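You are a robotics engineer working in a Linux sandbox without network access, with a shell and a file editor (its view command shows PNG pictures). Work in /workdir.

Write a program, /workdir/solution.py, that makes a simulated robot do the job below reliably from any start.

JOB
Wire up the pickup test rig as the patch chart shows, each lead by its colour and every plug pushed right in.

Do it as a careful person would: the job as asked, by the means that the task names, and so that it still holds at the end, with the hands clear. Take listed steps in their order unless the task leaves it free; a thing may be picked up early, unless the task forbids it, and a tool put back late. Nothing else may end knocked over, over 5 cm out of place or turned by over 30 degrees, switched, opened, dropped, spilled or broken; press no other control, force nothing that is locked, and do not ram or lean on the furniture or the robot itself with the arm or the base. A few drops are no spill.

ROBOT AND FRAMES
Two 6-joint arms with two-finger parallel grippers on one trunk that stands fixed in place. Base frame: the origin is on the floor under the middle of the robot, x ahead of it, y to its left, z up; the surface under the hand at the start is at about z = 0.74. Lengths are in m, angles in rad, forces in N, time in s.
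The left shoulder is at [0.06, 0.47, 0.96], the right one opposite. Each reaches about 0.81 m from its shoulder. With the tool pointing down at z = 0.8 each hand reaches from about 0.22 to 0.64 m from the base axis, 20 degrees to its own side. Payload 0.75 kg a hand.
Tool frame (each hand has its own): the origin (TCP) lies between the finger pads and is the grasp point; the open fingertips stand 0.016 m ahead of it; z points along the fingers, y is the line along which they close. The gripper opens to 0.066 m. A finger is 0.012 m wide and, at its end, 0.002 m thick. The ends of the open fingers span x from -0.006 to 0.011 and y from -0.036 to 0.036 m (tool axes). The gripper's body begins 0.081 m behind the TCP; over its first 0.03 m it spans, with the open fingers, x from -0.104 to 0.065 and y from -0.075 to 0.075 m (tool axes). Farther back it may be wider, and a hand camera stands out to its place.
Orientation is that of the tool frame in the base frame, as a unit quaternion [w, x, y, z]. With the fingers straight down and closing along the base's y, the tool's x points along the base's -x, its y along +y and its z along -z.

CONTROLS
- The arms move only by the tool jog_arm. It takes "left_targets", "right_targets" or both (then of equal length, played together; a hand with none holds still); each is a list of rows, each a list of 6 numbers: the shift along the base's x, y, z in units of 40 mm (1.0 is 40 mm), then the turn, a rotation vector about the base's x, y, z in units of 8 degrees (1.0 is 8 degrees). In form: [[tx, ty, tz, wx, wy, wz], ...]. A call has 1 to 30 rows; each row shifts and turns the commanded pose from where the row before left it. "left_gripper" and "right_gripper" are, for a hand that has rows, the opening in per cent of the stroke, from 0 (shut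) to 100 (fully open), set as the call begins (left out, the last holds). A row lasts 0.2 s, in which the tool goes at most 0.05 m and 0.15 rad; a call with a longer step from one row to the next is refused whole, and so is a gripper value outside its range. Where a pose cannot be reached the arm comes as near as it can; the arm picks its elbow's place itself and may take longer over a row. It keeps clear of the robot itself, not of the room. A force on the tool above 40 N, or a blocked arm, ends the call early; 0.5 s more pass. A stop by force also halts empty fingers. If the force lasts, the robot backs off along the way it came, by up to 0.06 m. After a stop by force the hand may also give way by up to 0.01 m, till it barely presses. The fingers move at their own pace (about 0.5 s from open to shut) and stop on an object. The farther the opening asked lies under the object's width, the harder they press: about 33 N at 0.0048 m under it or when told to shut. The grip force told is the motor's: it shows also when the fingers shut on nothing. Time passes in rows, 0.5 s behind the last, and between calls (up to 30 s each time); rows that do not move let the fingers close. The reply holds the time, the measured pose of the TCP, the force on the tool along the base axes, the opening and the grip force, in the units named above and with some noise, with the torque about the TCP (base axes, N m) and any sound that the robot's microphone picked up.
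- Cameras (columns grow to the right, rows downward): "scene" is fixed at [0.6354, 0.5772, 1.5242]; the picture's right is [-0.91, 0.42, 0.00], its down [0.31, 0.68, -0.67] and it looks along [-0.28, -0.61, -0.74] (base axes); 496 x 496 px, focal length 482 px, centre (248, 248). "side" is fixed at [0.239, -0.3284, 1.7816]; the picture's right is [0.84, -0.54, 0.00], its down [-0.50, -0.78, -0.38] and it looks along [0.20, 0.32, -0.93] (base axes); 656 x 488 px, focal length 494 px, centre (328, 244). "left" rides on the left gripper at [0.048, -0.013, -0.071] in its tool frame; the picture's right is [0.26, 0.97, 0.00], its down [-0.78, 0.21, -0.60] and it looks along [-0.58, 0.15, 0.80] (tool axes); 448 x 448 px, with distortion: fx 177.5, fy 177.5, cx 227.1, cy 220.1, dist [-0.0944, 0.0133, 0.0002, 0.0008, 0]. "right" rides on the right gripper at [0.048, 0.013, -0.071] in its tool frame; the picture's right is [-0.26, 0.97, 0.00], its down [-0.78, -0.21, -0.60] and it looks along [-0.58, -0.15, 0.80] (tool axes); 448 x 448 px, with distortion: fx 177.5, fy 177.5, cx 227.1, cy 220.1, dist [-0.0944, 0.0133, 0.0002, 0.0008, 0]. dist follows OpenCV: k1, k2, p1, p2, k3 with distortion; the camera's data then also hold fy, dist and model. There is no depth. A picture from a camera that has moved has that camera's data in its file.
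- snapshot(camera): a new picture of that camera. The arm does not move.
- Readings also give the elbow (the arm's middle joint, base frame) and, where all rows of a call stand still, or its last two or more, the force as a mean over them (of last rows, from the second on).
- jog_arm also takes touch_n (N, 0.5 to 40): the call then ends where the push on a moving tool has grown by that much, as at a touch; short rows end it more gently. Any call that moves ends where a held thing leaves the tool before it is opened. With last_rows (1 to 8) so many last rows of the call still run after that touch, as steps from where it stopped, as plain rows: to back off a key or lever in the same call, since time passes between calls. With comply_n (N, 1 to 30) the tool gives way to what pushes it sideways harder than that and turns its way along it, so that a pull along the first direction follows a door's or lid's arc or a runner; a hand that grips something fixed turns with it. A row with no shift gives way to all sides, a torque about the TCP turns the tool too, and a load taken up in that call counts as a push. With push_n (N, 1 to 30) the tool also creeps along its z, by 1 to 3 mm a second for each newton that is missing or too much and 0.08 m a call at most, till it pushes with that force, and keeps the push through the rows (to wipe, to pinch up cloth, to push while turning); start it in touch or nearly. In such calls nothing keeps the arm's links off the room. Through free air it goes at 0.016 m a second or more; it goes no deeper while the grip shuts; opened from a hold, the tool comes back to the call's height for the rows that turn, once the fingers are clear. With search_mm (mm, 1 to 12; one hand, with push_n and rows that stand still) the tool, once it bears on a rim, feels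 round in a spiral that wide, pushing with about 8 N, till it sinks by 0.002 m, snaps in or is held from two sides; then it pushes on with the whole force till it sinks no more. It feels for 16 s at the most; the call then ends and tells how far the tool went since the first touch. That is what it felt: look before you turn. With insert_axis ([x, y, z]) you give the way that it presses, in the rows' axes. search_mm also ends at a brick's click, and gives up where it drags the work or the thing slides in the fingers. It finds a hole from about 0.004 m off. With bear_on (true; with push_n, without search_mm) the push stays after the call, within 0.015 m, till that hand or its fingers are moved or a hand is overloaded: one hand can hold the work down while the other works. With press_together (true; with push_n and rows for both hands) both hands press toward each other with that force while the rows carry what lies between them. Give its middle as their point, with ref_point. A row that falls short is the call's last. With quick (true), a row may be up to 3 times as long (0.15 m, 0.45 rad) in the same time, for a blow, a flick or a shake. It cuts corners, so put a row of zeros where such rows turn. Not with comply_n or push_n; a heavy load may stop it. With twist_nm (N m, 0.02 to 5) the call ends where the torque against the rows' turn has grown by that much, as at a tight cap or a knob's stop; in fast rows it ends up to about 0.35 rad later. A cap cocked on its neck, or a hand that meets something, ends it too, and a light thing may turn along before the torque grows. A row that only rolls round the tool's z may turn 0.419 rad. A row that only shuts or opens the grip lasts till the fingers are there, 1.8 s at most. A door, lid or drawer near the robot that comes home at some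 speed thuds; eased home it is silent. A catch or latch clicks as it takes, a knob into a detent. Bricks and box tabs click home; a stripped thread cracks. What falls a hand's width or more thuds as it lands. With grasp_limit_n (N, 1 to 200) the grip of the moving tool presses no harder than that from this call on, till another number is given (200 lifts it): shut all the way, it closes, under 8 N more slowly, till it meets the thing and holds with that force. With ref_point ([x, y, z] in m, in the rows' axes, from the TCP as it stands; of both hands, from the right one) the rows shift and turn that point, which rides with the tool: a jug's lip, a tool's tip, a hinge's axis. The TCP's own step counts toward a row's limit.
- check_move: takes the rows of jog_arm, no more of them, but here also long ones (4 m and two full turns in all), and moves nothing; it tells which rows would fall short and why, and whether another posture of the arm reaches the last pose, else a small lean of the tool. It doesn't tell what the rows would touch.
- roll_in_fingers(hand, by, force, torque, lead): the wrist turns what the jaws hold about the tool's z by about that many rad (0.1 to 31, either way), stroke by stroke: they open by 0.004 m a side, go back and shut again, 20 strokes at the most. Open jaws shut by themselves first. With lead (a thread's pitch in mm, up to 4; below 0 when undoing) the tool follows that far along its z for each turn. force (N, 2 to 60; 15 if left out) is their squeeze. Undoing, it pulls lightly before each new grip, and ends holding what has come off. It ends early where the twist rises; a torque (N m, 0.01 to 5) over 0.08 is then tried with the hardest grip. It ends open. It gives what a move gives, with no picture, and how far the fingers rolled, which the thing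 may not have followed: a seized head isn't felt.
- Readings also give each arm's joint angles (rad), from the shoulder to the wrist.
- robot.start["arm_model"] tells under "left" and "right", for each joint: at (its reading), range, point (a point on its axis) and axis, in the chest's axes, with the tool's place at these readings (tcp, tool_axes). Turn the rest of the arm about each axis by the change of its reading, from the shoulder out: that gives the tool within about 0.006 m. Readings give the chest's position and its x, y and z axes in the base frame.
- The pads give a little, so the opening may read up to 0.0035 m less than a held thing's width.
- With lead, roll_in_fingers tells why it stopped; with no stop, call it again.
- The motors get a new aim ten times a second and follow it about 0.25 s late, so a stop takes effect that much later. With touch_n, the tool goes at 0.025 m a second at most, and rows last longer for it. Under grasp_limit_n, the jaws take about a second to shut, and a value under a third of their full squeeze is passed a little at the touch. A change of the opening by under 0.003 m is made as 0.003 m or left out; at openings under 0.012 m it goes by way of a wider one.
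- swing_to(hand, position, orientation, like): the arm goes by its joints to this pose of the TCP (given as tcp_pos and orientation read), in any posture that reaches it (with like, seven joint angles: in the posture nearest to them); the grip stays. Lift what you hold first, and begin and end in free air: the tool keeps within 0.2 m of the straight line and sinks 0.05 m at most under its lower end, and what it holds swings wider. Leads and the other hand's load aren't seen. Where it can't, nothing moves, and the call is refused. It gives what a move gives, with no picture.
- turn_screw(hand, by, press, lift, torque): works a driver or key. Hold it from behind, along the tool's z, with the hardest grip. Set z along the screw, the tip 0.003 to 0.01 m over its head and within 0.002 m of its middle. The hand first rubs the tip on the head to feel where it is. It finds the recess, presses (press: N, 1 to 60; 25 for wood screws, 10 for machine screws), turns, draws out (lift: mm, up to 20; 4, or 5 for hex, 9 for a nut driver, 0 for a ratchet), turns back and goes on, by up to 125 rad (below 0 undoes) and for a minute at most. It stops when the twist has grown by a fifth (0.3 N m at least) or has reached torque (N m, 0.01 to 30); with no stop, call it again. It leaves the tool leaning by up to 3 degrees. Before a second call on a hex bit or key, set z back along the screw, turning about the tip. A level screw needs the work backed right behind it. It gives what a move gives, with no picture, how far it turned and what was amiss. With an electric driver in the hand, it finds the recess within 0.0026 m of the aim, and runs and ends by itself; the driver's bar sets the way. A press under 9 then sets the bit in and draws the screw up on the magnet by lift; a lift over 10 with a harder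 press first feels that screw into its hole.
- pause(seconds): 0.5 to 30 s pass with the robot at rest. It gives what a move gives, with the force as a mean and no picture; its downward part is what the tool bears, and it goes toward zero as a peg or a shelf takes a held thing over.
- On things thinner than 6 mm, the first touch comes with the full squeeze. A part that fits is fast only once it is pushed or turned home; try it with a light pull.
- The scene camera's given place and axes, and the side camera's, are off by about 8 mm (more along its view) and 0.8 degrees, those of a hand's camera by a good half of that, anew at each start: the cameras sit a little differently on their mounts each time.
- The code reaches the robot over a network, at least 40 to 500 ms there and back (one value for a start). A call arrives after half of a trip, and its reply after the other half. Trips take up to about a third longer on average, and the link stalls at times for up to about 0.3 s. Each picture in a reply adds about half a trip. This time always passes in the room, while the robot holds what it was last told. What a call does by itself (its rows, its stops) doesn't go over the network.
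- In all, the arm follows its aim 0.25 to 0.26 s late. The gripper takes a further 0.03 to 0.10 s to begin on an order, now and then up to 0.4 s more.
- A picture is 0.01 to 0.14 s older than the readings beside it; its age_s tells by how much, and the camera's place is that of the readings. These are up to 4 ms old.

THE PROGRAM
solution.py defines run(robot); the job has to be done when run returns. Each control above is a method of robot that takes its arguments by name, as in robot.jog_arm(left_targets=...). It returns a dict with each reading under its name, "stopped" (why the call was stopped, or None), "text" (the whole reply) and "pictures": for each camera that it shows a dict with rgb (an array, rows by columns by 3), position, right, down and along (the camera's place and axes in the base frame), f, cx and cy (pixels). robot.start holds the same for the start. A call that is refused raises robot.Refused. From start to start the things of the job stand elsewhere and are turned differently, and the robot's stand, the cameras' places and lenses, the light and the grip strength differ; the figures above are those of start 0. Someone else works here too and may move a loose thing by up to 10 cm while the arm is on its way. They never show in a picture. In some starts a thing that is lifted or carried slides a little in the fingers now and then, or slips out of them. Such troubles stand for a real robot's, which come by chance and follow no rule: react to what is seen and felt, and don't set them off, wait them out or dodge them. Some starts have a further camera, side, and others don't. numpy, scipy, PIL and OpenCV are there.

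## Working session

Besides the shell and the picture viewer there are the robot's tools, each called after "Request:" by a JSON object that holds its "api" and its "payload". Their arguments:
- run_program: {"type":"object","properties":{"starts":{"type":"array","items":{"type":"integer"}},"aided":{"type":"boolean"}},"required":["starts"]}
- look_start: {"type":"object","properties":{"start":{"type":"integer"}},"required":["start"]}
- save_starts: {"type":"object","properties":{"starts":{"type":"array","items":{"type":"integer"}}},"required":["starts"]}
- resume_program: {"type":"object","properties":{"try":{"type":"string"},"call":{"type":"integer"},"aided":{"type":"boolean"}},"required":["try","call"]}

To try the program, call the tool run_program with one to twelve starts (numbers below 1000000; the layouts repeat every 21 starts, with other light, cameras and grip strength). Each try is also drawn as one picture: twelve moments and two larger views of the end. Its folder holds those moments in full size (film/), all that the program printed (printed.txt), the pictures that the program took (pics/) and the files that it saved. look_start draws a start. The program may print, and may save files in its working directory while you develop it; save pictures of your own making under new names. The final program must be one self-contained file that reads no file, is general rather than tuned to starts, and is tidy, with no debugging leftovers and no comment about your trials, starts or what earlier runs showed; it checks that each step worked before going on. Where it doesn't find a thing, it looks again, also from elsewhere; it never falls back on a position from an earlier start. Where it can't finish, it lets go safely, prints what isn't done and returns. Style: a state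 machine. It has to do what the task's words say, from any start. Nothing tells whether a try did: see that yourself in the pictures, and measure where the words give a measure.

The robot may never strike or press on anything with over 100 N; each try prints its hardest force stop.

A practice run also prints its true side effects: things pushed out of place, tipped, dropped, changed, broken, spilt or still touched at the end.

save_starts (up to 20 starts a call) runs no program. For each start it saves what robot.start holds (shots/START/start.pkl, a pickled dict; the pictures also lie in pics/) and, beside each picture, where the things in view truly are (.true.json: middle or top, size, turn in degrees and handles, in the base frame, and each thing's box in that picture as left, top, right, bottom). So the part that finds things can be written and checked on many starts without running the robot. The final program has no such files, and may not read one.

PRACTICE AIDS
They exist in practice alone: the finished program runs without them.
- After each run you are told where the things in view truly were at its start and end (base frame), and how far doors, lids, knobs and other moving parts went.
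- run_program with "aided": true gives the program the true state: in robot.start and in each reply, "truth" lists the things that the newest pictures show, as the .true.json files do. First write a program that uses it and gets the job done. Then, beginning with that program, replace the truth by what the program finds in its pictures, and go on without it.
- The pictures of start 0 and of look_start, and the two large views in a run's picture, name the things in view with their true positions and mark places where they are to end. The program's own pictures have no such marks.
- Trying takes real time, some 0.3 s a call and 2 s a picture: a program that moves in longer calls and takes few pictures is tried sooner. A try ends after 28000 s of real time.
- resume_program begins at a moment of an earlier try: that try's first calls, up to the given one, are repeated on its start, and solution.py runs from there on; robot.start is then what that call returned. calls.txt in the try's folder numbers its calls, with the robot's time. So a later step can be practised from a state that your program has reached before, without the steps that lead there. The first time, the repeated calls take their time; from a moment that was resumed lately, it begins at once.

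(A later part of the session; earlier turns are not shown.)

View /workdir/v/a.png

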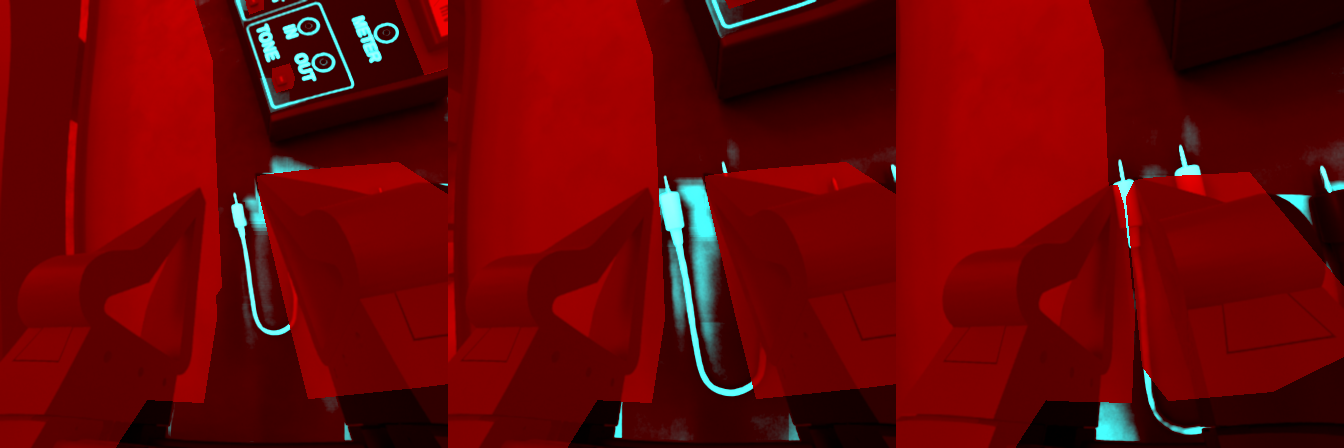

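```bash
cd /workdir && cat mk.sh && wc -l src/*.py && cat src/a_base.py src/b_panel.py
```

```text
#!/bin/bash
cd /workdir; cat src/[a-z]_*.py src/dev.py $1 > solution.py
  136 src/a_base.py
  151 src/b_panel.py
  348 src/c_arm.py
  124 src/d_room.py
   52 src/dev.py
  172 src/e_leads.py
   94 src/g_plans.py
  442 src/h_job.py
 1519 total
"""Wires up the pickup test rig as its patch chart shows."""
from collections import Counter
from functools import lru_cache
from itertools import permutations, product

import cv2
import numpy as np
from scipy.ndimage import map_coordinates
from scipy.optimize import least_squares
from scipy.spatial.transform import Rotation

# ---------------------------------------------------------------- geometry

UP = np.array([0.0, 0.0, 1.0])
rad = np.radians
norm = np.linalg.norm


def rot(vector):
    return cv2.Rodrigues(np.asarray(vector, float))[0]


def rotvec(matrix):
    return Rotation.from_matrix(matrix).as_rotvec()


def rot_y(angle):
    c, s = np.cos(angle), np.sin(angle)
    return np.array([[c, 0, s], [0, 1, 0], [-s, 0, c]])


def rot_z(angle):
    c, s = np.cos(angle), np.sin(angle)
    return np.array([[c, -s, 0], [s, c, 0], [0, 0, 1]])


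def unit(vector):
    return vector / (norm(vector, axis=-1, keepdims=True) + 1e-12)


def wrap(angle):
    return (angle + np.pi) % (2 * np.pi) - np.pi


def heading(yaw):
    return np.array([np.cos(yaw), np.sin(yaw), 0.0])


def leaning(yaw, tilt):
    """Tool axes with the fingers tilted from straight down toward yaw, the camera underneath."""
    return rot_z(yaw) @ rot_y(-tilt) @ np.diag([-1.0, 1.0, -1.0])


def plane_grid(x0, x1, y0, y1, z, step):
    """Points of a level plane, laid out as seen from above with x up and y to the left."""
    xs, ys = np.arange(x1, x0 - step / 2, -step), np.arange(y1, y0 - step / 2, -step)
    return np.stack(np.broadcast_arrays(xs[:, None], ys[None, :], z), -1)


class Camera:
    """A picture with its lens and its place."""

    lenses = {}

    def __init__(self, picture, place=None, axes=None):
        self.picture, self.rgb = picture, picture["rgb"]
        self.place = np.array(picture["position"], float) if place is None else place
        if axes is None:
            u, _, v = np.linalg.svd(np.array([picture["right"], picture["down"], picture["along"]], float).T)
            axes = u @ v
        self.axes = axes
        self.focal = np.array([picture["f"], picture.get("fy", picture["f"])])
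        self.centre = np.array([picture["cx"], picture["cy"]]) - 0.5
        self.dist = np.array(picture.get("dist", np.zeros(5)), float)
        self.size = np.array(self.rgb.shape[1::-1])

    def moved(self, change):
        return Camera(self.picture, self.place + change[:3], rot(change[3:]) @ self.axes)

    def in_frame(self, origin, axes):
        return Camera(self.picture, (self.place - origin) @ axes, axes.T @ self.axes)

    def distort(self, x, y):
        k1, k2, p1, p2, k3 = self.dist
        r = x * x + y * y
        gain = 1 + r * (k1 + r * (k2 + r * k3))
        return x * gain + 2 * p1 * x * y + p2 * (r + 2 * x * x), y * gain + p1 * (r + 2 * y * y) + 2 * p2 * x * y

    def project(self, points):
        local = (np.asarray(points) - self.place) @ self.axes
        depth = np.maximum(local[..., 2], 1e-4)
        x, y = self.distort(np.clip(local[..., 0] / depth, -4, 4), np.clip(local[..., 1] / depth, -4, 4))
        return np.stack([x, y], -1) * self.focal + self.centre

    def undistort(self, pixels):
        goal = (np.asarray(pixels, float) - self.centre) / self.focal
        x, y = goal[..., 0], goal[..., 1]
        for _ in range(20):
            a, b = self.distort(x, y)
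            x, y = x + goal[..., 0] - a, y + goal[..., 1] - b
        return np.stack([x, y, np.ones_like(x)], -1)

    def all_rays(self):
        lens = (*self.focal, *self.centre, *self.dist, *self.size)
        if lens not in self.lenses:
            self.lenses[lens] = unit(self.undistort(np.stack(np.meshgrid(*map(np.arange, self.size)), -1)))
        return self.lenses[lens] @ self.axes.T

    def on_level_rays(self, rays, z):
        return self.place + rays * ((z - self.place[2]) / np.minimum(rays[..., 2], -1e-3))[..., None]

    def on_level(self, pixels, z):
        return self.on_level_rays(unit(self.undistort(pixels)) @ self.axes.T, z)

    def sees(self, points, border=3):
        pixels = self.project(points)
        ahead = (np.asarray(points) - self.place) @ self.axes[:, 2] > 0.015
        return ahead & ((pixels > border) & (pixels < self.size - border - 1)).all(-1)

    def sample(self, points, image=None):
        pixels = self.project(points).astype(np.float32)
        return cv2.remap(self.rgb if image is None else image, pixels[..., 0], pixels[..., 1], cv2.INTER_LINEAR)


def robust_fit(residuals, start, prior, spread, scales):
    """Gauss-Newton with outlier weights; returns the parameters, their residuals and information."""
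    x, stiffness = np.array(start, float), np.diag(1 / np.asarray(spread, float) ** 2)
    for scale in scales:
        r = residuals(x)
        jacobian = np.stack([(residuals(x + e) - r) / 1e-5 for e in np.eye(len(x)) * 1e-5], -1)
        weights = 1 / (scale * (1 + (r / scale) ** 2)) ** 2
        information = jacobian.T @ (jacobian * weights[:, None]) + stiffness
        x -= np.linalg.solve(information, jacobian.T @ (weights * r) + stiffness @ (x - prior))
    return x, residuals(x), information


# ---------------------------------------------------------------- the rig
# Panel frame: origin in the middle of the rig's top, x to its back, y to its left.

SOCKETS = {
    "SWITCH 1": (-0.034, 0.164), "SWITCH 2": (-0.034, 0.126), "SWITCH 3": (-0.034, 0.088),
    "SWITCH OUT": (-0.034, 0.044), "VOLUME IN": (-0.034, -0.008), "VOLUME OUT": (-0.034, -0.052),
    "TONE IN": (-0.034, -0.108), "TONE OUT": (-0.034, -0.152),
    "NECK": (0.028, 0.140), "MIDDLE": (0.028, 0.050), "BRIDGE": (0.028, -0.040), "METER": (0.028, -0.140),
}
RING_RADIUS = 0.0091
FRAME_X = (-0.08985, -0.0163)
FRAME_Y = ((0.0221, 0.1838), (-0.0759, 0.0138), (-0.1838, -0.08415))
LABEL_WIDTHS = {"1": 0.007, "2": 0.007, "3": 0.007, "OUT": 0.030, "IN": 0.014,
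                "NECK": 0.041, "MIDDLE": 0.049, "BRIDGE": 0.049, "METER": 0.049}
TITLES = (("SWITCH", 0.156, 0.046, 0.008), ("VOLUME", -0.014, 0.045, 0.008), ("TONE", -0.112, 0.044, 0.011))
TRIMMERS = ((-0.076, -0.058), (-0.076, -0.159))
RIG_HALF = np.array([0.095, 0.198])
RIG_HEIGHT = 0.042


def draw_print(step):
    """The panel's white print, as plane_grid lays out 0.3 by 0.48 m about its middle."""
    fine = 0.0002
    image = np.zeros((1500, 2400), np.uint8)

    def pixel(x, y):
        return int(round((0.24 - y) / fine)), int(round((0.15 - x) / fine))

    labels = [(text, -0.0762, y, width, height) for text, y, width, height in TITLES]
    for name, (x, y) in SOCKETS.items():
        cv2.circle(image, pixel(x, y), int(RING_RADIUS / fine), 255, 5)
        text = name.split()[-1]
        labels.append((text, x - 0.0178, y, LABEL_WIDTHS[text], 0.0105))
    for y0, y1 in FRAME_Y:
        cv2.rectangle(image, pixel(FRAME_X[0], y0), pixel(FRAME_X[1], y1), 255, 4)
    for text, x, y, width, height in labels:
        glyphs = cv2.putText(np.zeros((60, 400), np.uint8), text, (5, 50), 0, 1.6, 255, 6)
        left, top, w, h = cv2.boundingRect(glyphs)
        glyphs = cv2.resize(glyphs[top:top + h, left:left + w], (int(width / fine), int(height / fine)))
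        left, top = pixel(x + height / 2, y + width / 2)
        image[top:top + glyphs.shape[0], left:left + glyphs.shape[1]] |= glyphs
    image = cv2.resize(image, None, fx=fine / step, fy=fine / step, interpolation=cv2.INTER_AREA)
    return cv2.GaussianBlur(image.astype(np.float32) / 255, (0, 0), 1.2)


def print_lines():
    """Points on the printed rings and frames, and the direction across the line at each."""
    angles = np.arange(-10, 11) * np.pi / 12
    spokes = np.c_[np.cos(angles), np.sin(angles), 0 * angles]
    lines = [(np.r_[centre, 0] + RING_RADIUS * spoke, spoke) for centre in SOCKETS.values() for spoke in spokes]
    for y0, y1 in FRAME_Y:
        lines += [((x, y, 0), (1, 0, 0)) for x in FRAME_X for y in np.arange(y0 + 0.006, y1 - 0.005, 0.005)]
        lines += [((x, y, 0), (0, 1, 0)) for y in (y0, y1) for x in np.linspace(-0.084, -0.022, 13)]
    return np.array(lines).transpose(1, 0, 2)


PRINT_FINE, PRINT_COARSE = draw_print(0.001), draw_print(0.002)
LINE_POINTS, LINE_NORMALS = print_lines()


def whiteness(rgb):
    return np.log(rgb.astype(np.float32).min(-1) + 20)


def thin_white(rgb, width):
    image = cv2.morphologyEx(whiteness(rgb), cv2.MORPH_TOPHAT, np.ones((width, width), np.uint8))
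    return cv2.GaussianBlur(np.minimum(image, 0.7), (0, 0), 1.0)


def search_panel(camera, z):
    """The likeliest places and turns of the rig in a picture, best first."""
    grid = plane_grid(0.2, 0.85, -0.55, 0.4, z, 0.002)
    image = thin_white(camera.sample(grid), 7)
    rows, columns = PRINT_COARSE.shape
    window = np.zeros_like(PRINT_COARSE)
    window[53:123, 24:216] = 1
    guesses = []
    for angle in np.arange(-36, 36.1, 1.5):
        turn = cv2.getRotationMatrix2D((columns / 2, rows / 2), angle, 1)
        mask, template = (cv2.warpAffine(a, turn, (columns, rows)) for a in (window, PRINT_COARSE))
        template = (template - (template * mask).sum() / mask.sum()) * mask
        match = cv2.matchTemplate(image, template, cv2.TM_CCORR) / (template ** 2).sum()
        i, j = np.unravel_index(match.argmax(), match.shape)
        guesses.append((match[i, j], np.r_[grid[i + rows // 2, j + columns // 2], rad(angle)]))
    return [pose for _, pose in sorted(guesses, key=lambda guess: -guess[0])]


def match_labels(camera, reach):
    """Finds patches of the print within reach millimetres; returns panel points and their pixels."""
    grid = plane_grid(-0.1495, 0.1495, -0.2395, 0.2395, 0, 0.001)
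    image = thin_white(camera.sample(grid), 11)
    spots = [(x - 0.006, y) for x, y in SOCKETS.values()]
    spots += [(-0.076, y) for y in (0.16, 0.02, -0.02, -0.07, -0.11, -0.16)]
    points, pixels = [], []
    for x, y in spots:
        i, j = int((0.15 - x) * 1000), int((0.24 - y) * 1000)
        if not camera.sees(grid[i, j], 10):
            continue
        area = image[i - 20 - reach:i + 21 + reach, j - 24 - reach:j + 25 + reach]
        match = cv2.matchTemplate(area, PRINT_FINE[i - 20:i + 21, j - 24:j + 25], cv2.TM_CCOEFF_NORMED)
        a, b = np.unravel_index(match.argmax(), match.shape)
        if match[a, b] > 0.5 and min(a, b) > 0 and max(a, b) < 2 * reach:
            points.append(grid[i, j])
            pixels.append(camera.project(grid[i + a - reach, j + b - reach]))
    return np.array(points), np.array(pixels)


def match_lines(camera, reach):
    """Finds the printed lines within reach millimetres; returns panel points, pixels and normals."""
    image = cv2.GaussianBlur(whiteness(camera.rgb), (0, 0), 0.6)
    pixels = camera.project(LINE_POINTS)
    along = unit(camera.project(LINE_POINTS + np.cross(LINE_NORMALS, UP) * 1e-4) - pixels)
    across = along[:, ::-1] * [1, -1]
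    per_mm = 10 * abs(((camera.project(LINE_POINTS + LINE_NORMALS * 1e-4) - pixels) * across).sum(1))
    steps = np.linspace(-1, 1, 17) * np.maximum(reach * per_mm, 1.2)[:, None]
    flank = np.maximum(1.6, 1.1 * per_mm)[:, None]

    def profile(offsets):
        spots = pixels[:, None] + offsets[..., None] * across[:, None]
        return sum(map_coordinates(image, (spots + k * along[:, None]).T[::-1], order=1).T for k in (-1, 0, 1)) / 3

    middle, left, right = profile(steps), profile(steps - flank), profile(steps + flank)
    ridge = middle - (left + right) / 2
    rows, best = np.arange(len(ridge)), ridge.argmax(1).clip(1, 15)
    a, b, c = (ridge[rows, best + k] for k in (-1, 0, 1))
    good = camera.sees(LINE_POINTS, 6) & (per_mm > 0.35) & (b >= a) & (b >= c)
    good &= (middle - np.maximum(left, right))[rows, best] > 0.05
    offsets = steps[rows, best] + (steps[:, 1] - steps[:, 0]) * (a - c) / (2 * (a - 2 * b + c) - 1e-9)
    return LINE_POINTS[good], (pixels + offsets[:, None] * across)[good], across[good]


def track_panel(camera, reaches, spread):
    """Corrects a camera given in the panel frame; returns it with the fit's information, or None."""
    change, zero, spread = np.zeros(6), np.zeros(6), np.repeat(spread, 3)
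    for reach in reaches:
        points, pixels = match_labels(camera.moved(change), reach)
        if len(points) < 3:
            return None
        scales = np.maximum(reach * np.array([1.5, 1, 1, 0.5, 0.5, 0.25, 0.25, 0.15]), 1)
        change = robust_fit(lambda x: (camera.moved(x).project(points) - pixels).ravel(), change, zero, spread, scales)[0]
    for reach in (3, 2, 1.5):
        points, pixels, across = match_lines(camera.moved(change), reach)
        if len(points) < 50:
            return None
        change, errors, information = robust_fit(lambda x: ((camera.moved(x).project(points) - pixels) * across).sum(1),
                                                 change, zero, spread, [reach / 2, reach / 3, reach / 3])
    if (abs(errors) < 0.5).mean() < 0.85:
        return None
    return camera.moved(change), information
```

```bash
cd /workdir && cat src/c_arm.py src/d_room.py
```

```text
# ---------------------------------------------------------------- the arms

UPPER_ARM = np.array([0.0596, 0.0, 0.3])
FOREARM, HAND = 0.3, 0.1997
ROW_SHIFT, ROW_TURN = 0.04, rad(8)
JOINT_STIFFNESS = np.array([43.0, 265.0, 227.0, 30.0, 65.0, 10.0])
BACK_OFF = np.array([5, 0, 6, 6, 8, 6]) / 1000
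STROKE = 0.066


class Setback(Exception):
    """A step did not go as planned."""


def finger_sections():
    """Along a finger: z in the tool frame, half its breadth and its thickness."""
    z = np.array([0.015, 0.007, -0.002, -0.013, -0.025, -0.038, -0.052, -0.066])
    return z, np.interp(-z, [-0.016, 0.038, 0.052], [0.006, 0.027, 0.02]), np.minimum(0.002 + 0.44 * (0.015 - z), 0.026)


@lru_cache(None)
def hand_spheres(width, side):
    """Rows of x, y, z and radius in the tool frame, with a margin that grows from the fingertips back."""
    rows = [(k * (half - thick / 2), sign * (width + thick) / 2, z, thick / 2 + 0.07 * (0.015 - z))
            for z, half, thick in zip(*finger_sections()) for k in (-1, 0, 1) for sign in (-1, 1)]
    rows += [(0, y, -0.083, 0.027) for y in np.linspace(-0.06, 0.06, 7)]
    rows += [(x, y, z, 0.023) for x, z in ((-0.098, -0.111), (-0.078, -0.122)) for y in (-0.012, 0.012)]
    rows += [(-0.05, 0, -0.12, 0.022), (-0.012, 0, -0.11, 0.034), (0, 0, -0.15, 0.042), (0, 0, -0.2, 0.04)]
    rows += [(0.054, 0.013 * side, -0.079, 0.015), (0.034, 0.013 * side, -0.083, 0.01)]
    return np.array(rows)


class Arm:
    """One arm: its calibrated kinematics, and moves that allow for the joints' friction.

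    Joint vectors and poses are the true ones, that is the readings with the offsets added.
    """

    def __init__(self, link, name):
        self.link, self.name = link, name
        model = link.reading["arm_model"][name]
        self.side = np.sign(model["axis"][0][2])
        self.shoulder = np.array(model["point"][1]) + np.round(link.reading["chest position"], 2)
        self.limits = np.delete(model["range"], 2, 0).T
        self.offsets, self.mount_error = np.zeros(6), np.zeros(6)
        self.lag, self.bias, self.aim, self.sent = np.zeros(6), np.zeros(3), None, None
        self.pin_error = np.zeros(3)
        self.opening = 100
        place, axes = self.read_pose()
        camera = Camera(link.reading["pictures"][name]).in_frame(place, axes)
        self.mount = camera.place, camera.axes

    def chain(self, q):
        """A point on each joint's axis, the axes, and the tool's pose."""
        waist = rot_z(self.side * q[0])
        upper = waist @ rot_y(q[1])
        elbow = self.shoulder + upper @ UPPER_ARM
        fore = upper @ rot_y(q[2])
        wrist = elbow + fore[:, 2] * FOREARM
        rolled = fore @ rot_z(self.side * q[3])
        axes = rolled @ rot_y(q[4]) @ rot_z(self.side * q[5])
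        points = np.array([self.shoulder, self.shoulder, elbow, wrist, wrist, wrist])
        spins = np.array([self.side * UP, waist[:, 1], waist[:, 1],
                          self.side * fore[:, 2], rolled[:, 1], self.side * axes[:, 2]])
        return points, spins, wrist + axes[:, 2] * HAND, axes

    def forward(self, q):
        return self.chain(q)[2:]

    def jacobian(self, q):
        points, spins, place, _ = self.chain(q)
        return np.c_[np.cross(spins, place - points), spins].T

    def inverse(self, place, axes, near=None):
        """The joints for a tool pose, or None; with near, on the wrist's branch nearest to it."""
        reach = place - axes[:, 2] * HAND - self.shoulder
        upper, crook = norm(UPPER_ARM), np.arctan2(UPPER_ARM[0], UPPER_ARM[2])
        cosine = (reach @ reach - upper ** 2 - FOREARM ** 2) / (2 * upper * FOREARM)
        if abs(cosine) > 1:
            return None
        waist, bend = np.arctan2(reach[1], reach[0]), np.arccos(cosine)
        lift = np.arctan2(norm(reach[:2]), reach[2]) - np.arctan2(FOREARM * np.sin(bend), upper + FOREARM * cosine)
        m = (rot_z(waist) @ rot_y(lift + bend)).T @ axes
        q = np.array([self.side * waist, lift - crook, bend + crook, self.side * np.arctan2(m[1, 2], m[0, 2]),
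                      np.arccos(np.clip(m[2, 2], -1, 1)), self.side * np.arctan2(m[2, 1], -m[2, 0])])
        if near is None:
            return q
        flipped = np.r_[q[:3], q[3] + np.pi, -q[4], q[5] + np.pi]
        return min((near + wrap(each - near) for each in (q, flipped)), key=lambda each: norm(each - near))

    def slack(self, q):
        """How far the joints are from their stops, the stretched arm and the straight wrist."""
        if q is None:
            return -1.0
        return min((q - self.limits[0]).min(), (self.limits[1] - q).min(), q[2] - 0.4, abs(q[4]) - 0.1)

    def reading(self, what):
        return self.link.reading[f"{self.name}_{what}"]

    def read_pose(self):
        quaternion = np.roll(self.reading("orientation"), -1)
        return np.array(self.reading("tcp_pos")), Rotation.from_quat(quaternion).as_matrix()

    def read_joints(self, pose=None):
        """The joint readings, sharpened by the steadier reading of the tool's pose."""
        q = raw = np.delete(self.reading("joint angles"), 2)
        place, axes = pose or self.read_pose()
        weights = np.repeat([5.0, 0.3], 3)
        for _ in range(2):
            at, turned = self.forward(q)
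            jacobian = self.jacobian(q) * weights[:, None]
            error = np.r_[place - at, rotvec(axes @ turned.T)] * weights
            q = q + np.linalg.solve(jacobian.T @ jacobian + np.eye(6), jacobian.T @ error + raw - q)
        return q

    @property
    def joints(self):
        return self.read_joints() + self.offsets

    @property
    def pose(self):
        return self.forward(self.joints)

    def camera_pose(self, q, mount_error=None):
        error = self.mount_error if mount_error is None else mount_error
        place, axes = self.forward(q)
        return place + axes @ (self.mount[0] + error[:3]), axes @ rot(error[3:]) @ self.mount[1]

    def look(self):
        """A picture from the hand, with the camera's calibrated place; its joints are the read ones."""
        picture = self.link.call("snapshot", camera=self.name)["pictures"][self.name]
        given = Camera(picture)
        axes = given.axes @ self.mount[1].T
        q = self.read_joints((given.place - axes @ self.mount[0], axes))
        camera = Camera(picture, *self.camera_pose(q + self.offsets))
        camera.joints = q
        camera.fingers = self.finger_outlines(*self.forward(q + self.offsets))
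        return camera

    def finger_outlines(self, place, axes):
        width = self.reading("gripper_width")
        corners = np.array([(k * half, width / 2 + out * thick, z) for z, half, thick in zip(*finger_sections())
                            for k in (-1, 0, 1) for out in (0, 1)])
        return [place + (corners * [1, sign, 1]) @ axes.T for sign in (-1, 1)]

    def load(self, q):
        """The torque of the arm's own weight on the shoulder and the elbow."""
        points, spins, place, _ = self.chain(q)
        masses = ((0.8, (points[1] + points[2]) / 2), (0.9, (points[2] + points[3]) / 2), (0.7, (points[3] + place) / 2))
        return [sum(9.81 * m * np.cross(UP, at - points[j]) @ spins[j] for m, at in masses[j - 1:]) for j in (1, 2)]

    def friction(self, q):
        """How far each joint's command runs ahead of it in a slow move."""
        shoulder, elbow = np.abs(self.load(q))
        return np.array([2.4, 9.5 + 1.1 * shoulder, 2.8 + elbow, 2.0, 5.5, 2.0]) / 1000

    def command(self, q, lag):
        shoulder, elbow = self.load(q)
        sag = np.array([0, 0.002 * (shoulder - 6), 0.011 * (elbow - 1.3), 0, -0.012, 0])
        return self.forward(q - self.offsets + lag - sag)

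    def send(self, poses, still=0, opening=None, **options):
        """Commands these poses, one a row; tells whether a touch ended the move."""
        rows = []
        for place, axes in poses:
            shift, turn = place - self.sent[0], rotvec(axes @ self.sent[1].T)
            parts = int(max(norm(shift) / 0.048, norm(turn) / 0.145)) + 1
            rows += [list(np.r_[shift / ROW_SHIFT, turn / ROW_TURN] / parts)] * parts
            self.sent = place, axes
        rows += [[0.0] * 6] * still
        if opening is not None:
            self.opening = options[f"{self.name}_gripper"] = opening
        for first in range(0, len(rows), 30):
            reply = self.link.call("jog_arm", **{f"{self.name}_targets": rows[first:first + 30]}, **options)
            if reply["stopped"] or "out of reach" in reply["text"]:
                self.lag = np.zeros(6)
                if "touch_n" in options and "as much as was asked" in str(reply["stopped"]):
                    return True
                raise Setback(reply["stopped"] or "a pose was out of reach")
        return False

    def follow(self, path, again=False, **options):
        """Runs through joint vectors. With again it goes on from the last command, so that a move repeats exactly."""
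        if not again:
            self.aim = self.joints
            self.sent = self.command(self.aim, self.lag)
        poses = []
        for goal in path:
            self.lag = np.where(abs(goal - self.aim) > 2e-4, np.sign(goal - self.aim) * self.friction(goal), self.lag)
            self.aim = goal
            poses.append(self.command(goal, self.lag))
        return self.send(poses, **options)

    def press(self, goal, point, force):
        """Commands the joints of goal, and beyond them as far as it takes to bear down at point with this force."""
        points, spins = self.chain(goal)[:2]
        extra = np.cross(spins, point - points) @ (-force * UP) / JOINT_STIFFNESS
        place, axes = self.command(goal, self.lag + extra)
        half = (place + self.sent[0]) / 2, rot(rotvec(axes @ self.sent[1].T) / 2) @ self.sent[1]
        self.aim = goal
        self.send([half, (place, axes)], still=2)

    def grip(self, opening):
        self.follow([], still=4, opening=opening)
        return self.reading("gripper_width")

    def placed(self, q, place):
        """Joints that put the tool at place with the wrist bent as in q, or None."""
        q = q.copy()
        for _ in range(12):
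            error = place - self.forward(q)[0]
            if norm(error) < 2e-4:
                return q
            step = np.linalg.lstsq(self.jacobian(q)[:3, :3], error, rcond=None)[0]
            q[:3] += step / max(1, norm(step) / 0.3)
        return None

    def spaced(self, start, goal, step):
        """Evenly spaced joint vectors from start to goal, the start left out."""
        probes = [self.forward(q) for q in np.linspace(start, goal, 5)]
        longest = max(max(norm(b[0] - a[0]) / step, norm(rotvec(b[1] @ a[1].T)) / 0.13) for a, b in zip(probes, probes[1:]))
        count = int(max(4 * longest, abs(goal - start).max() / 0.15)) + 1
        return list(np.linspace(start, goal, count + 1)[1:])

    def blend(self, start, goal, step):
        """Like spaced, but with the tool on a straight line as far as the arm reaches it."""
        path, ends = self.spaced(start, goal, step), (self.forward(start)[0], self.forward(goal)[0])
        line = [self.placed(q, place) for q, place in zip(path, np.linspace(*ends, len(path) + 1)[1:])]
        return line if all(self.slack(q) > -0.05 for q in line) else path

    def line(self, start, place, axes=None, step=0.02):
        """Joint vectors that carry the tool along a line, turning evenly, or None where that is out of reach."""
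        p0, r0 = self.forward(start)
        turn = np.zeros(3) if axes is None else rotvec(axes @ r0.T)
        count = int(max(norm(place - p0) / step, norm(turn) / 0.12)) + 1
        path = [start]
        for share in np.arange(1, count + 1) / count:
            q = self.inverse(p0 + share * (place - p0), rot(share * turn) @ r0, path[-1])
            if self.slack(q) < -0.05:
                return None
            path.append(q)
        return path[1:]

    def move(self, place, axes=None, step=0.02, **options):
        path = self.line(self.joints, place, axes, step)
        if path is None:
            raise Setback("a straight move was out of reach")
        return self.follow(path, **options)

    def home_in(self, place, axes, back, tolerance, point=np.zeros(3), again=False):
        """Brings a point of the tool to place from back behind it, aiming off by what the same approach missed before."""
        if not again:
            self.bias = np.zeros(3)
        for attempt in range(4):
            near = self.joints
            goal, clear = (self.inverse(place + self.bias - axes @ point + k * back, axes, near) for k in (0, 1))
            if goal is None or clear is None:
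                raise Setback("an approach was out of reach")
            away = clear + np.sign(clear - goal) * BACK_OFF
            path = [clear, away, away] + [goal + share * (away - goal) for share in (0.65, 0.4, 0.22, 0.1, 0.03, 0)]
            self.follow(path, again=again or attempt > 0, still=1)
            miss = place - self.locate(point)
            self.bias = self.bias + np.clip(miss * (1 if attempt == 0 else 0.7), -0.004, 0.004)
            if norm(miss[:2]) < tolerance and abs(miss[2]) < 0.0015:
                break
        return miss

    def locate(self, point):
        place, axes = self.pose
        return place + axes @ point

    def spheres(self, q, width):
        """Centres and radii of spheres that cover the hand and the forearm."""
        points, _, place, axes = self.chain(q)
        hand = hand_spheres(round(width, 3), self.side)
        forearm = np.linspace(points[3], points[2], 6)[1:]
        return np.r_[place + hand[:, :3] @ axes.T, forearm], np.r_[hand[:, 3], [0.04] * 5]


class Link:
    """The robot, with its newest readings."""

    def __init__(self, robot):
        self.robot, self.reading = robot, dict(robot.start)
        self.snaps = 0

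    def call(self, control, **arguments):
        reply = getattr(self.robot, control)(**arguments)
        self.reading.update({key: value for key, value in reply.items() if key != "pictures"})
        self.snaps += "snap" in str(reply.get("heard"))
        return reply


class Calibration:
    """Joint offsets, camera mounts and the rig's pose, fitted to the hands' views of the panel."""

    SPREAD = np.r_[0.03, 0.015, 0.015, 0.06, 0.04, 0.06, [0.005] * 3, [0.008] * 3]
    MODEL_NOISE = np.diag(np.repeat([0.0003, 0.0012], 3) ** 2)

    def __init__(self, arms, table):
        self.arms, self.views = arms, []
        self.rig = np.array([0.5, -0.07, table + RIG_HEIGHT, 0.0])
        self.panel_z = self.rig[2]

    def on_panel(self, camera, rig=None):
        rig = self.rig if rig is None else rig
        return camera.in_frame(rig[:3], rot_z(rig[3]))

    def to_base(self, point):
        return self.rig[:3] + rot_z(self.rig[3]) @ point

    def count(self, arm):
        return sum(view[0] is arm for view in self.views)

    def add(self, arm, camera):
        """Takes a picture into the fit; tells whether it showed the panel."""
        known = self.count(arm)
        guesses = [self.rig] if known else search_panel(camera, self.rig[2])[:12:3]
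        for rig in guesses:
            reaches = (28, 12, 5) if known < 3 else (12, 5)
            found = track_panel(self.on_panel(camera, rig), reaches, (0.01, 0.06))
            if found:
                if not self.views:
                    self.rig = rig
                seen, information = found
                weight = np.linalg.cholesky(np.linalg.inv(np.linalg.inv(information) + self.MODEL_NOISE)).T
                self.views.append((arm, camera.joints, seen.place, seen.axes, weight))
                self.fit()
                return True
        return False

    def fit(self):
        def residuals(x):
            turn, errors = rot_z(x[3]), [x[4:] / np.tile(self.SPREAD, len(self.arms)), [(x[2] - self.panel_z) / 0.004]]
            for arm, q, place, axes, weight in self.views:
                own = x[4:].reshape(-1, 12)[self.arms.index(arm)]
                at, turned = arm.camera_pose(q + own[:6], own[6:])
                errors.append(weight @ np.r_[(at - x[:3]) @ turn - place, rotvec(turn.T @ turned @ axes.T)])
            return np.concatenate(errors)

        start = np.concatenate([self.rig] + [np.r_[arm.offsets, arm.mount_error] for arm in self.arms])
        result = least_squares(residuals, start, loss="soft_l1", f_scale=3, x_scale=0.01, ftol=1e-4)
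        self.rig = result.x[:4]
        for arm, own in zip(self.arms, result.x[4:].reshape(-1, 12)):
            arm.offsets, arm.mount_error = own[:6], own[6:]
        return result


# ---------------------------------------------------------------- the room

class Boxes:
    """Named boxes, each given by its middle, its axes and its half sizes."""

    def __init__(self):
        self.boxes = {}

    def put(self, name, middle, axes, half):
        self.boxes[name] = np.asarray(middle, float), axes, np.asarray(half, float)

    def distance(self, points, without=()):
        """How far each point is from the nearest box; below zero inside one."""
        boxes = [box for name, box in self.boxes.items() if name not in without]
        if not boxes:
            return np.ones(len(points))
        middles, axes, halves = (np.array(column) for column in zip(*boxes))
        beyond = abs((points - middles[:, None]) @ axes) - halves[:, None]
        return (norm(np.maximum(beyond, 0), axis=-1) + np.minimum(beyond.max(-1), 0)).min(0)

    def corners(self, name):
        middle, axes, half = self.boxes[name]
        return middle + (np.array(list(product((-1, 1), repeat=3))) * half) @ axes.T


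class Room:
    """What the hands have to keep clear of: hard things, and the space where plugged-in cords stand."""

    def __init__(self, table):
        self.hard, self.soft = Boxes(), Boxes()
        self.hard.put("stand", (-0.2, 0, 0.4), np.eye(3), (0.375, 0.7, 0.44))
        self.chart = None
        self.update(np.array([0.5, -0.07, table + RIG_HEIGHT, 0.0]), ())

    def update(self, rig, filled):
        """Places the rig and the plugs that stand in it."""
        self.origin, self.axes, self.yaw, self.table = rig[:3], rot_z(rig[3]), rig[3], rig[2] - RIG_HEIGHT
        self.hard.put("table", (0.6, 0, self.table - 0.1), np.eye(3), (1, 1, 0.1))
        self.hard.put("rig", self.to_base((0, 0, -RIG_HEIGHT / 2)), self.axes, (*RIG_HALF, RIG_HEIGHT / 2))
        self.hard.put("pickups", self.to_base((0.07, 0, 0.009)), self.axes, (0.022, 0.185, 0.009))
        for number, place in enumerate(TRIMMERS):
            self.hard.put(f"trimmer {number}", self.to_base((*place, 0.003)), self.axes, (0.005, 0.005, 0.003))
        for name in SOCKETS:
            self.hard.boxes.pop(name, None)
            self.soft.boxes.pop(name, None)
            if name in filled:
                self.hard.put(name, self.socket(name) + 0.02 * UP, self.axes, (0.006, 0.006, 0.02))
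                self.soft.put(name, self.socket(name) + 0.05 * UP, self.axes, (0.03, 0.03, 0.05))

    def to_base(self, point):
        return self.origin + np.asarray(point) @ self.axes.T

    def to_panel(self, point):
        return (point - self.origin) @ self.axes

    def socket(self, name):
        return self.to_base((*SOCKETS[name], 0))

    def level(self, point):
        """The height of the surface under a point."""
        return self.table + RIG_HEIGHT * (abs(self.to_panel(point)[..., :2]) < RIG_HALF).all(-1)

    def clearance(self, arm, q, width, without=()):
        centres, radii = arm.spheres(q, width)
        return (self.hard.distance(centres, without) - radii).min()

    def intrusion(self, arm, q, width, without=()):
        """How deep the hand is among the cords, summed over its spheres."""
        centres, radii = arm.spheres(q, width)
        return np.maximum(radii - self.soft.distance(centres, without), 0).sum()

    def in_sight(self, eye, target):
        return self.hard.distance(np.linspace(eye, target, 30)[:-2], SOCKETS).min() > 0

    def route(self, arm, start, goal, width, step=0.03, allowed=None):
        """The best of some paths that rise, cross over and come down again, or None."""
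        p0, p1 = arm.forward(start)[0], arm.forward(goal)[0]
        least = min(self.clearance(arm, q, width) for q in (start, goal))
        routes = []
        for rise in (None, 0.0, 0.025, 0.05, 0.09, 0.14, 0.2):
            stops = [start, goal]
            if rise is not None:
                height = max(p0[2], p1[2]) + rise
                stops[1:1] = [arm.placed(q, np.r_[p[:2], height]) for q, p in ((start, p0), (goal, p1))]
            if any(arm.slack(q) < -0.05 for q in stops[1:-1]):
                continue
            path = [q for a, b in zip(stops, stops[1:]) if abs(a - b).max() > 1e-3 for q in arm.blend(a, b, step)] or [goal]
            if allowed and not all(allowed(q) for q in path):
                continue
            if min(self.clearance(arm, q, width) for q in path) >= min(least - 0.002, 0.012):
                intrusion = sum(self.intrusion(arm, q, width) for q in path)
                routes.append((len(path) + 40 * intrusion, path))
                if intrusion == 0:
                    break
        return min(routes, key=lambda route: route[0])[1] if routes else None

    def viewpoint(self, arm, target, distances, apart_from=None, along=None):
        """Joints from which the hand's camera has a free view of target, or None.

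        With apart_from, the view is from well aside of that place, across the direction along.
        """
        here, poses = arm.joints, []
        slants = [UP] + [unit(UP + lean * heading(k * np.pi / 4)) for lean in (0.3, 0.6) for k in range(8)]
        for distance, slant in product(distances, slants):
            eye, cost = target + distance * slant, 2 * (1 - slant[2]) + 8 * distance
            if apart_from is not None:
                cost += 8 * max(0.6 - abs(np.cross(slant, unit(apart_from - target)) @ along), 0)
            if not self.in_sight(eye, target):
                continue
            for k in range(12):
                across = unit(np.cross(slant, heading(k * np.pi / 6)))
                axes = np.c_[np.cross(across, -slant), across, -slant] @ rot_y(0.2)
                q = arm.inverse(eye - axes @ arm.mount[0], axes)
                if arm.slack(q) > 0.15:
                    poses.append((cost + 0.3 * norm(q - here), q))
        choices = []
        for cost, q in sorted(poses, key=lambda pose: pose[0]):
            if choices and cost > min(choices, key=lambda choice: choice[0])[0]:
                break
            if self.clearance(arm, q, STROKE) > 0.02:
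                choices.append((cost + 20 * self.intrusion(arm, q, STROKE), q))
        return min(choices, key=lambda choice: choice[0])[1] if choices else None
```

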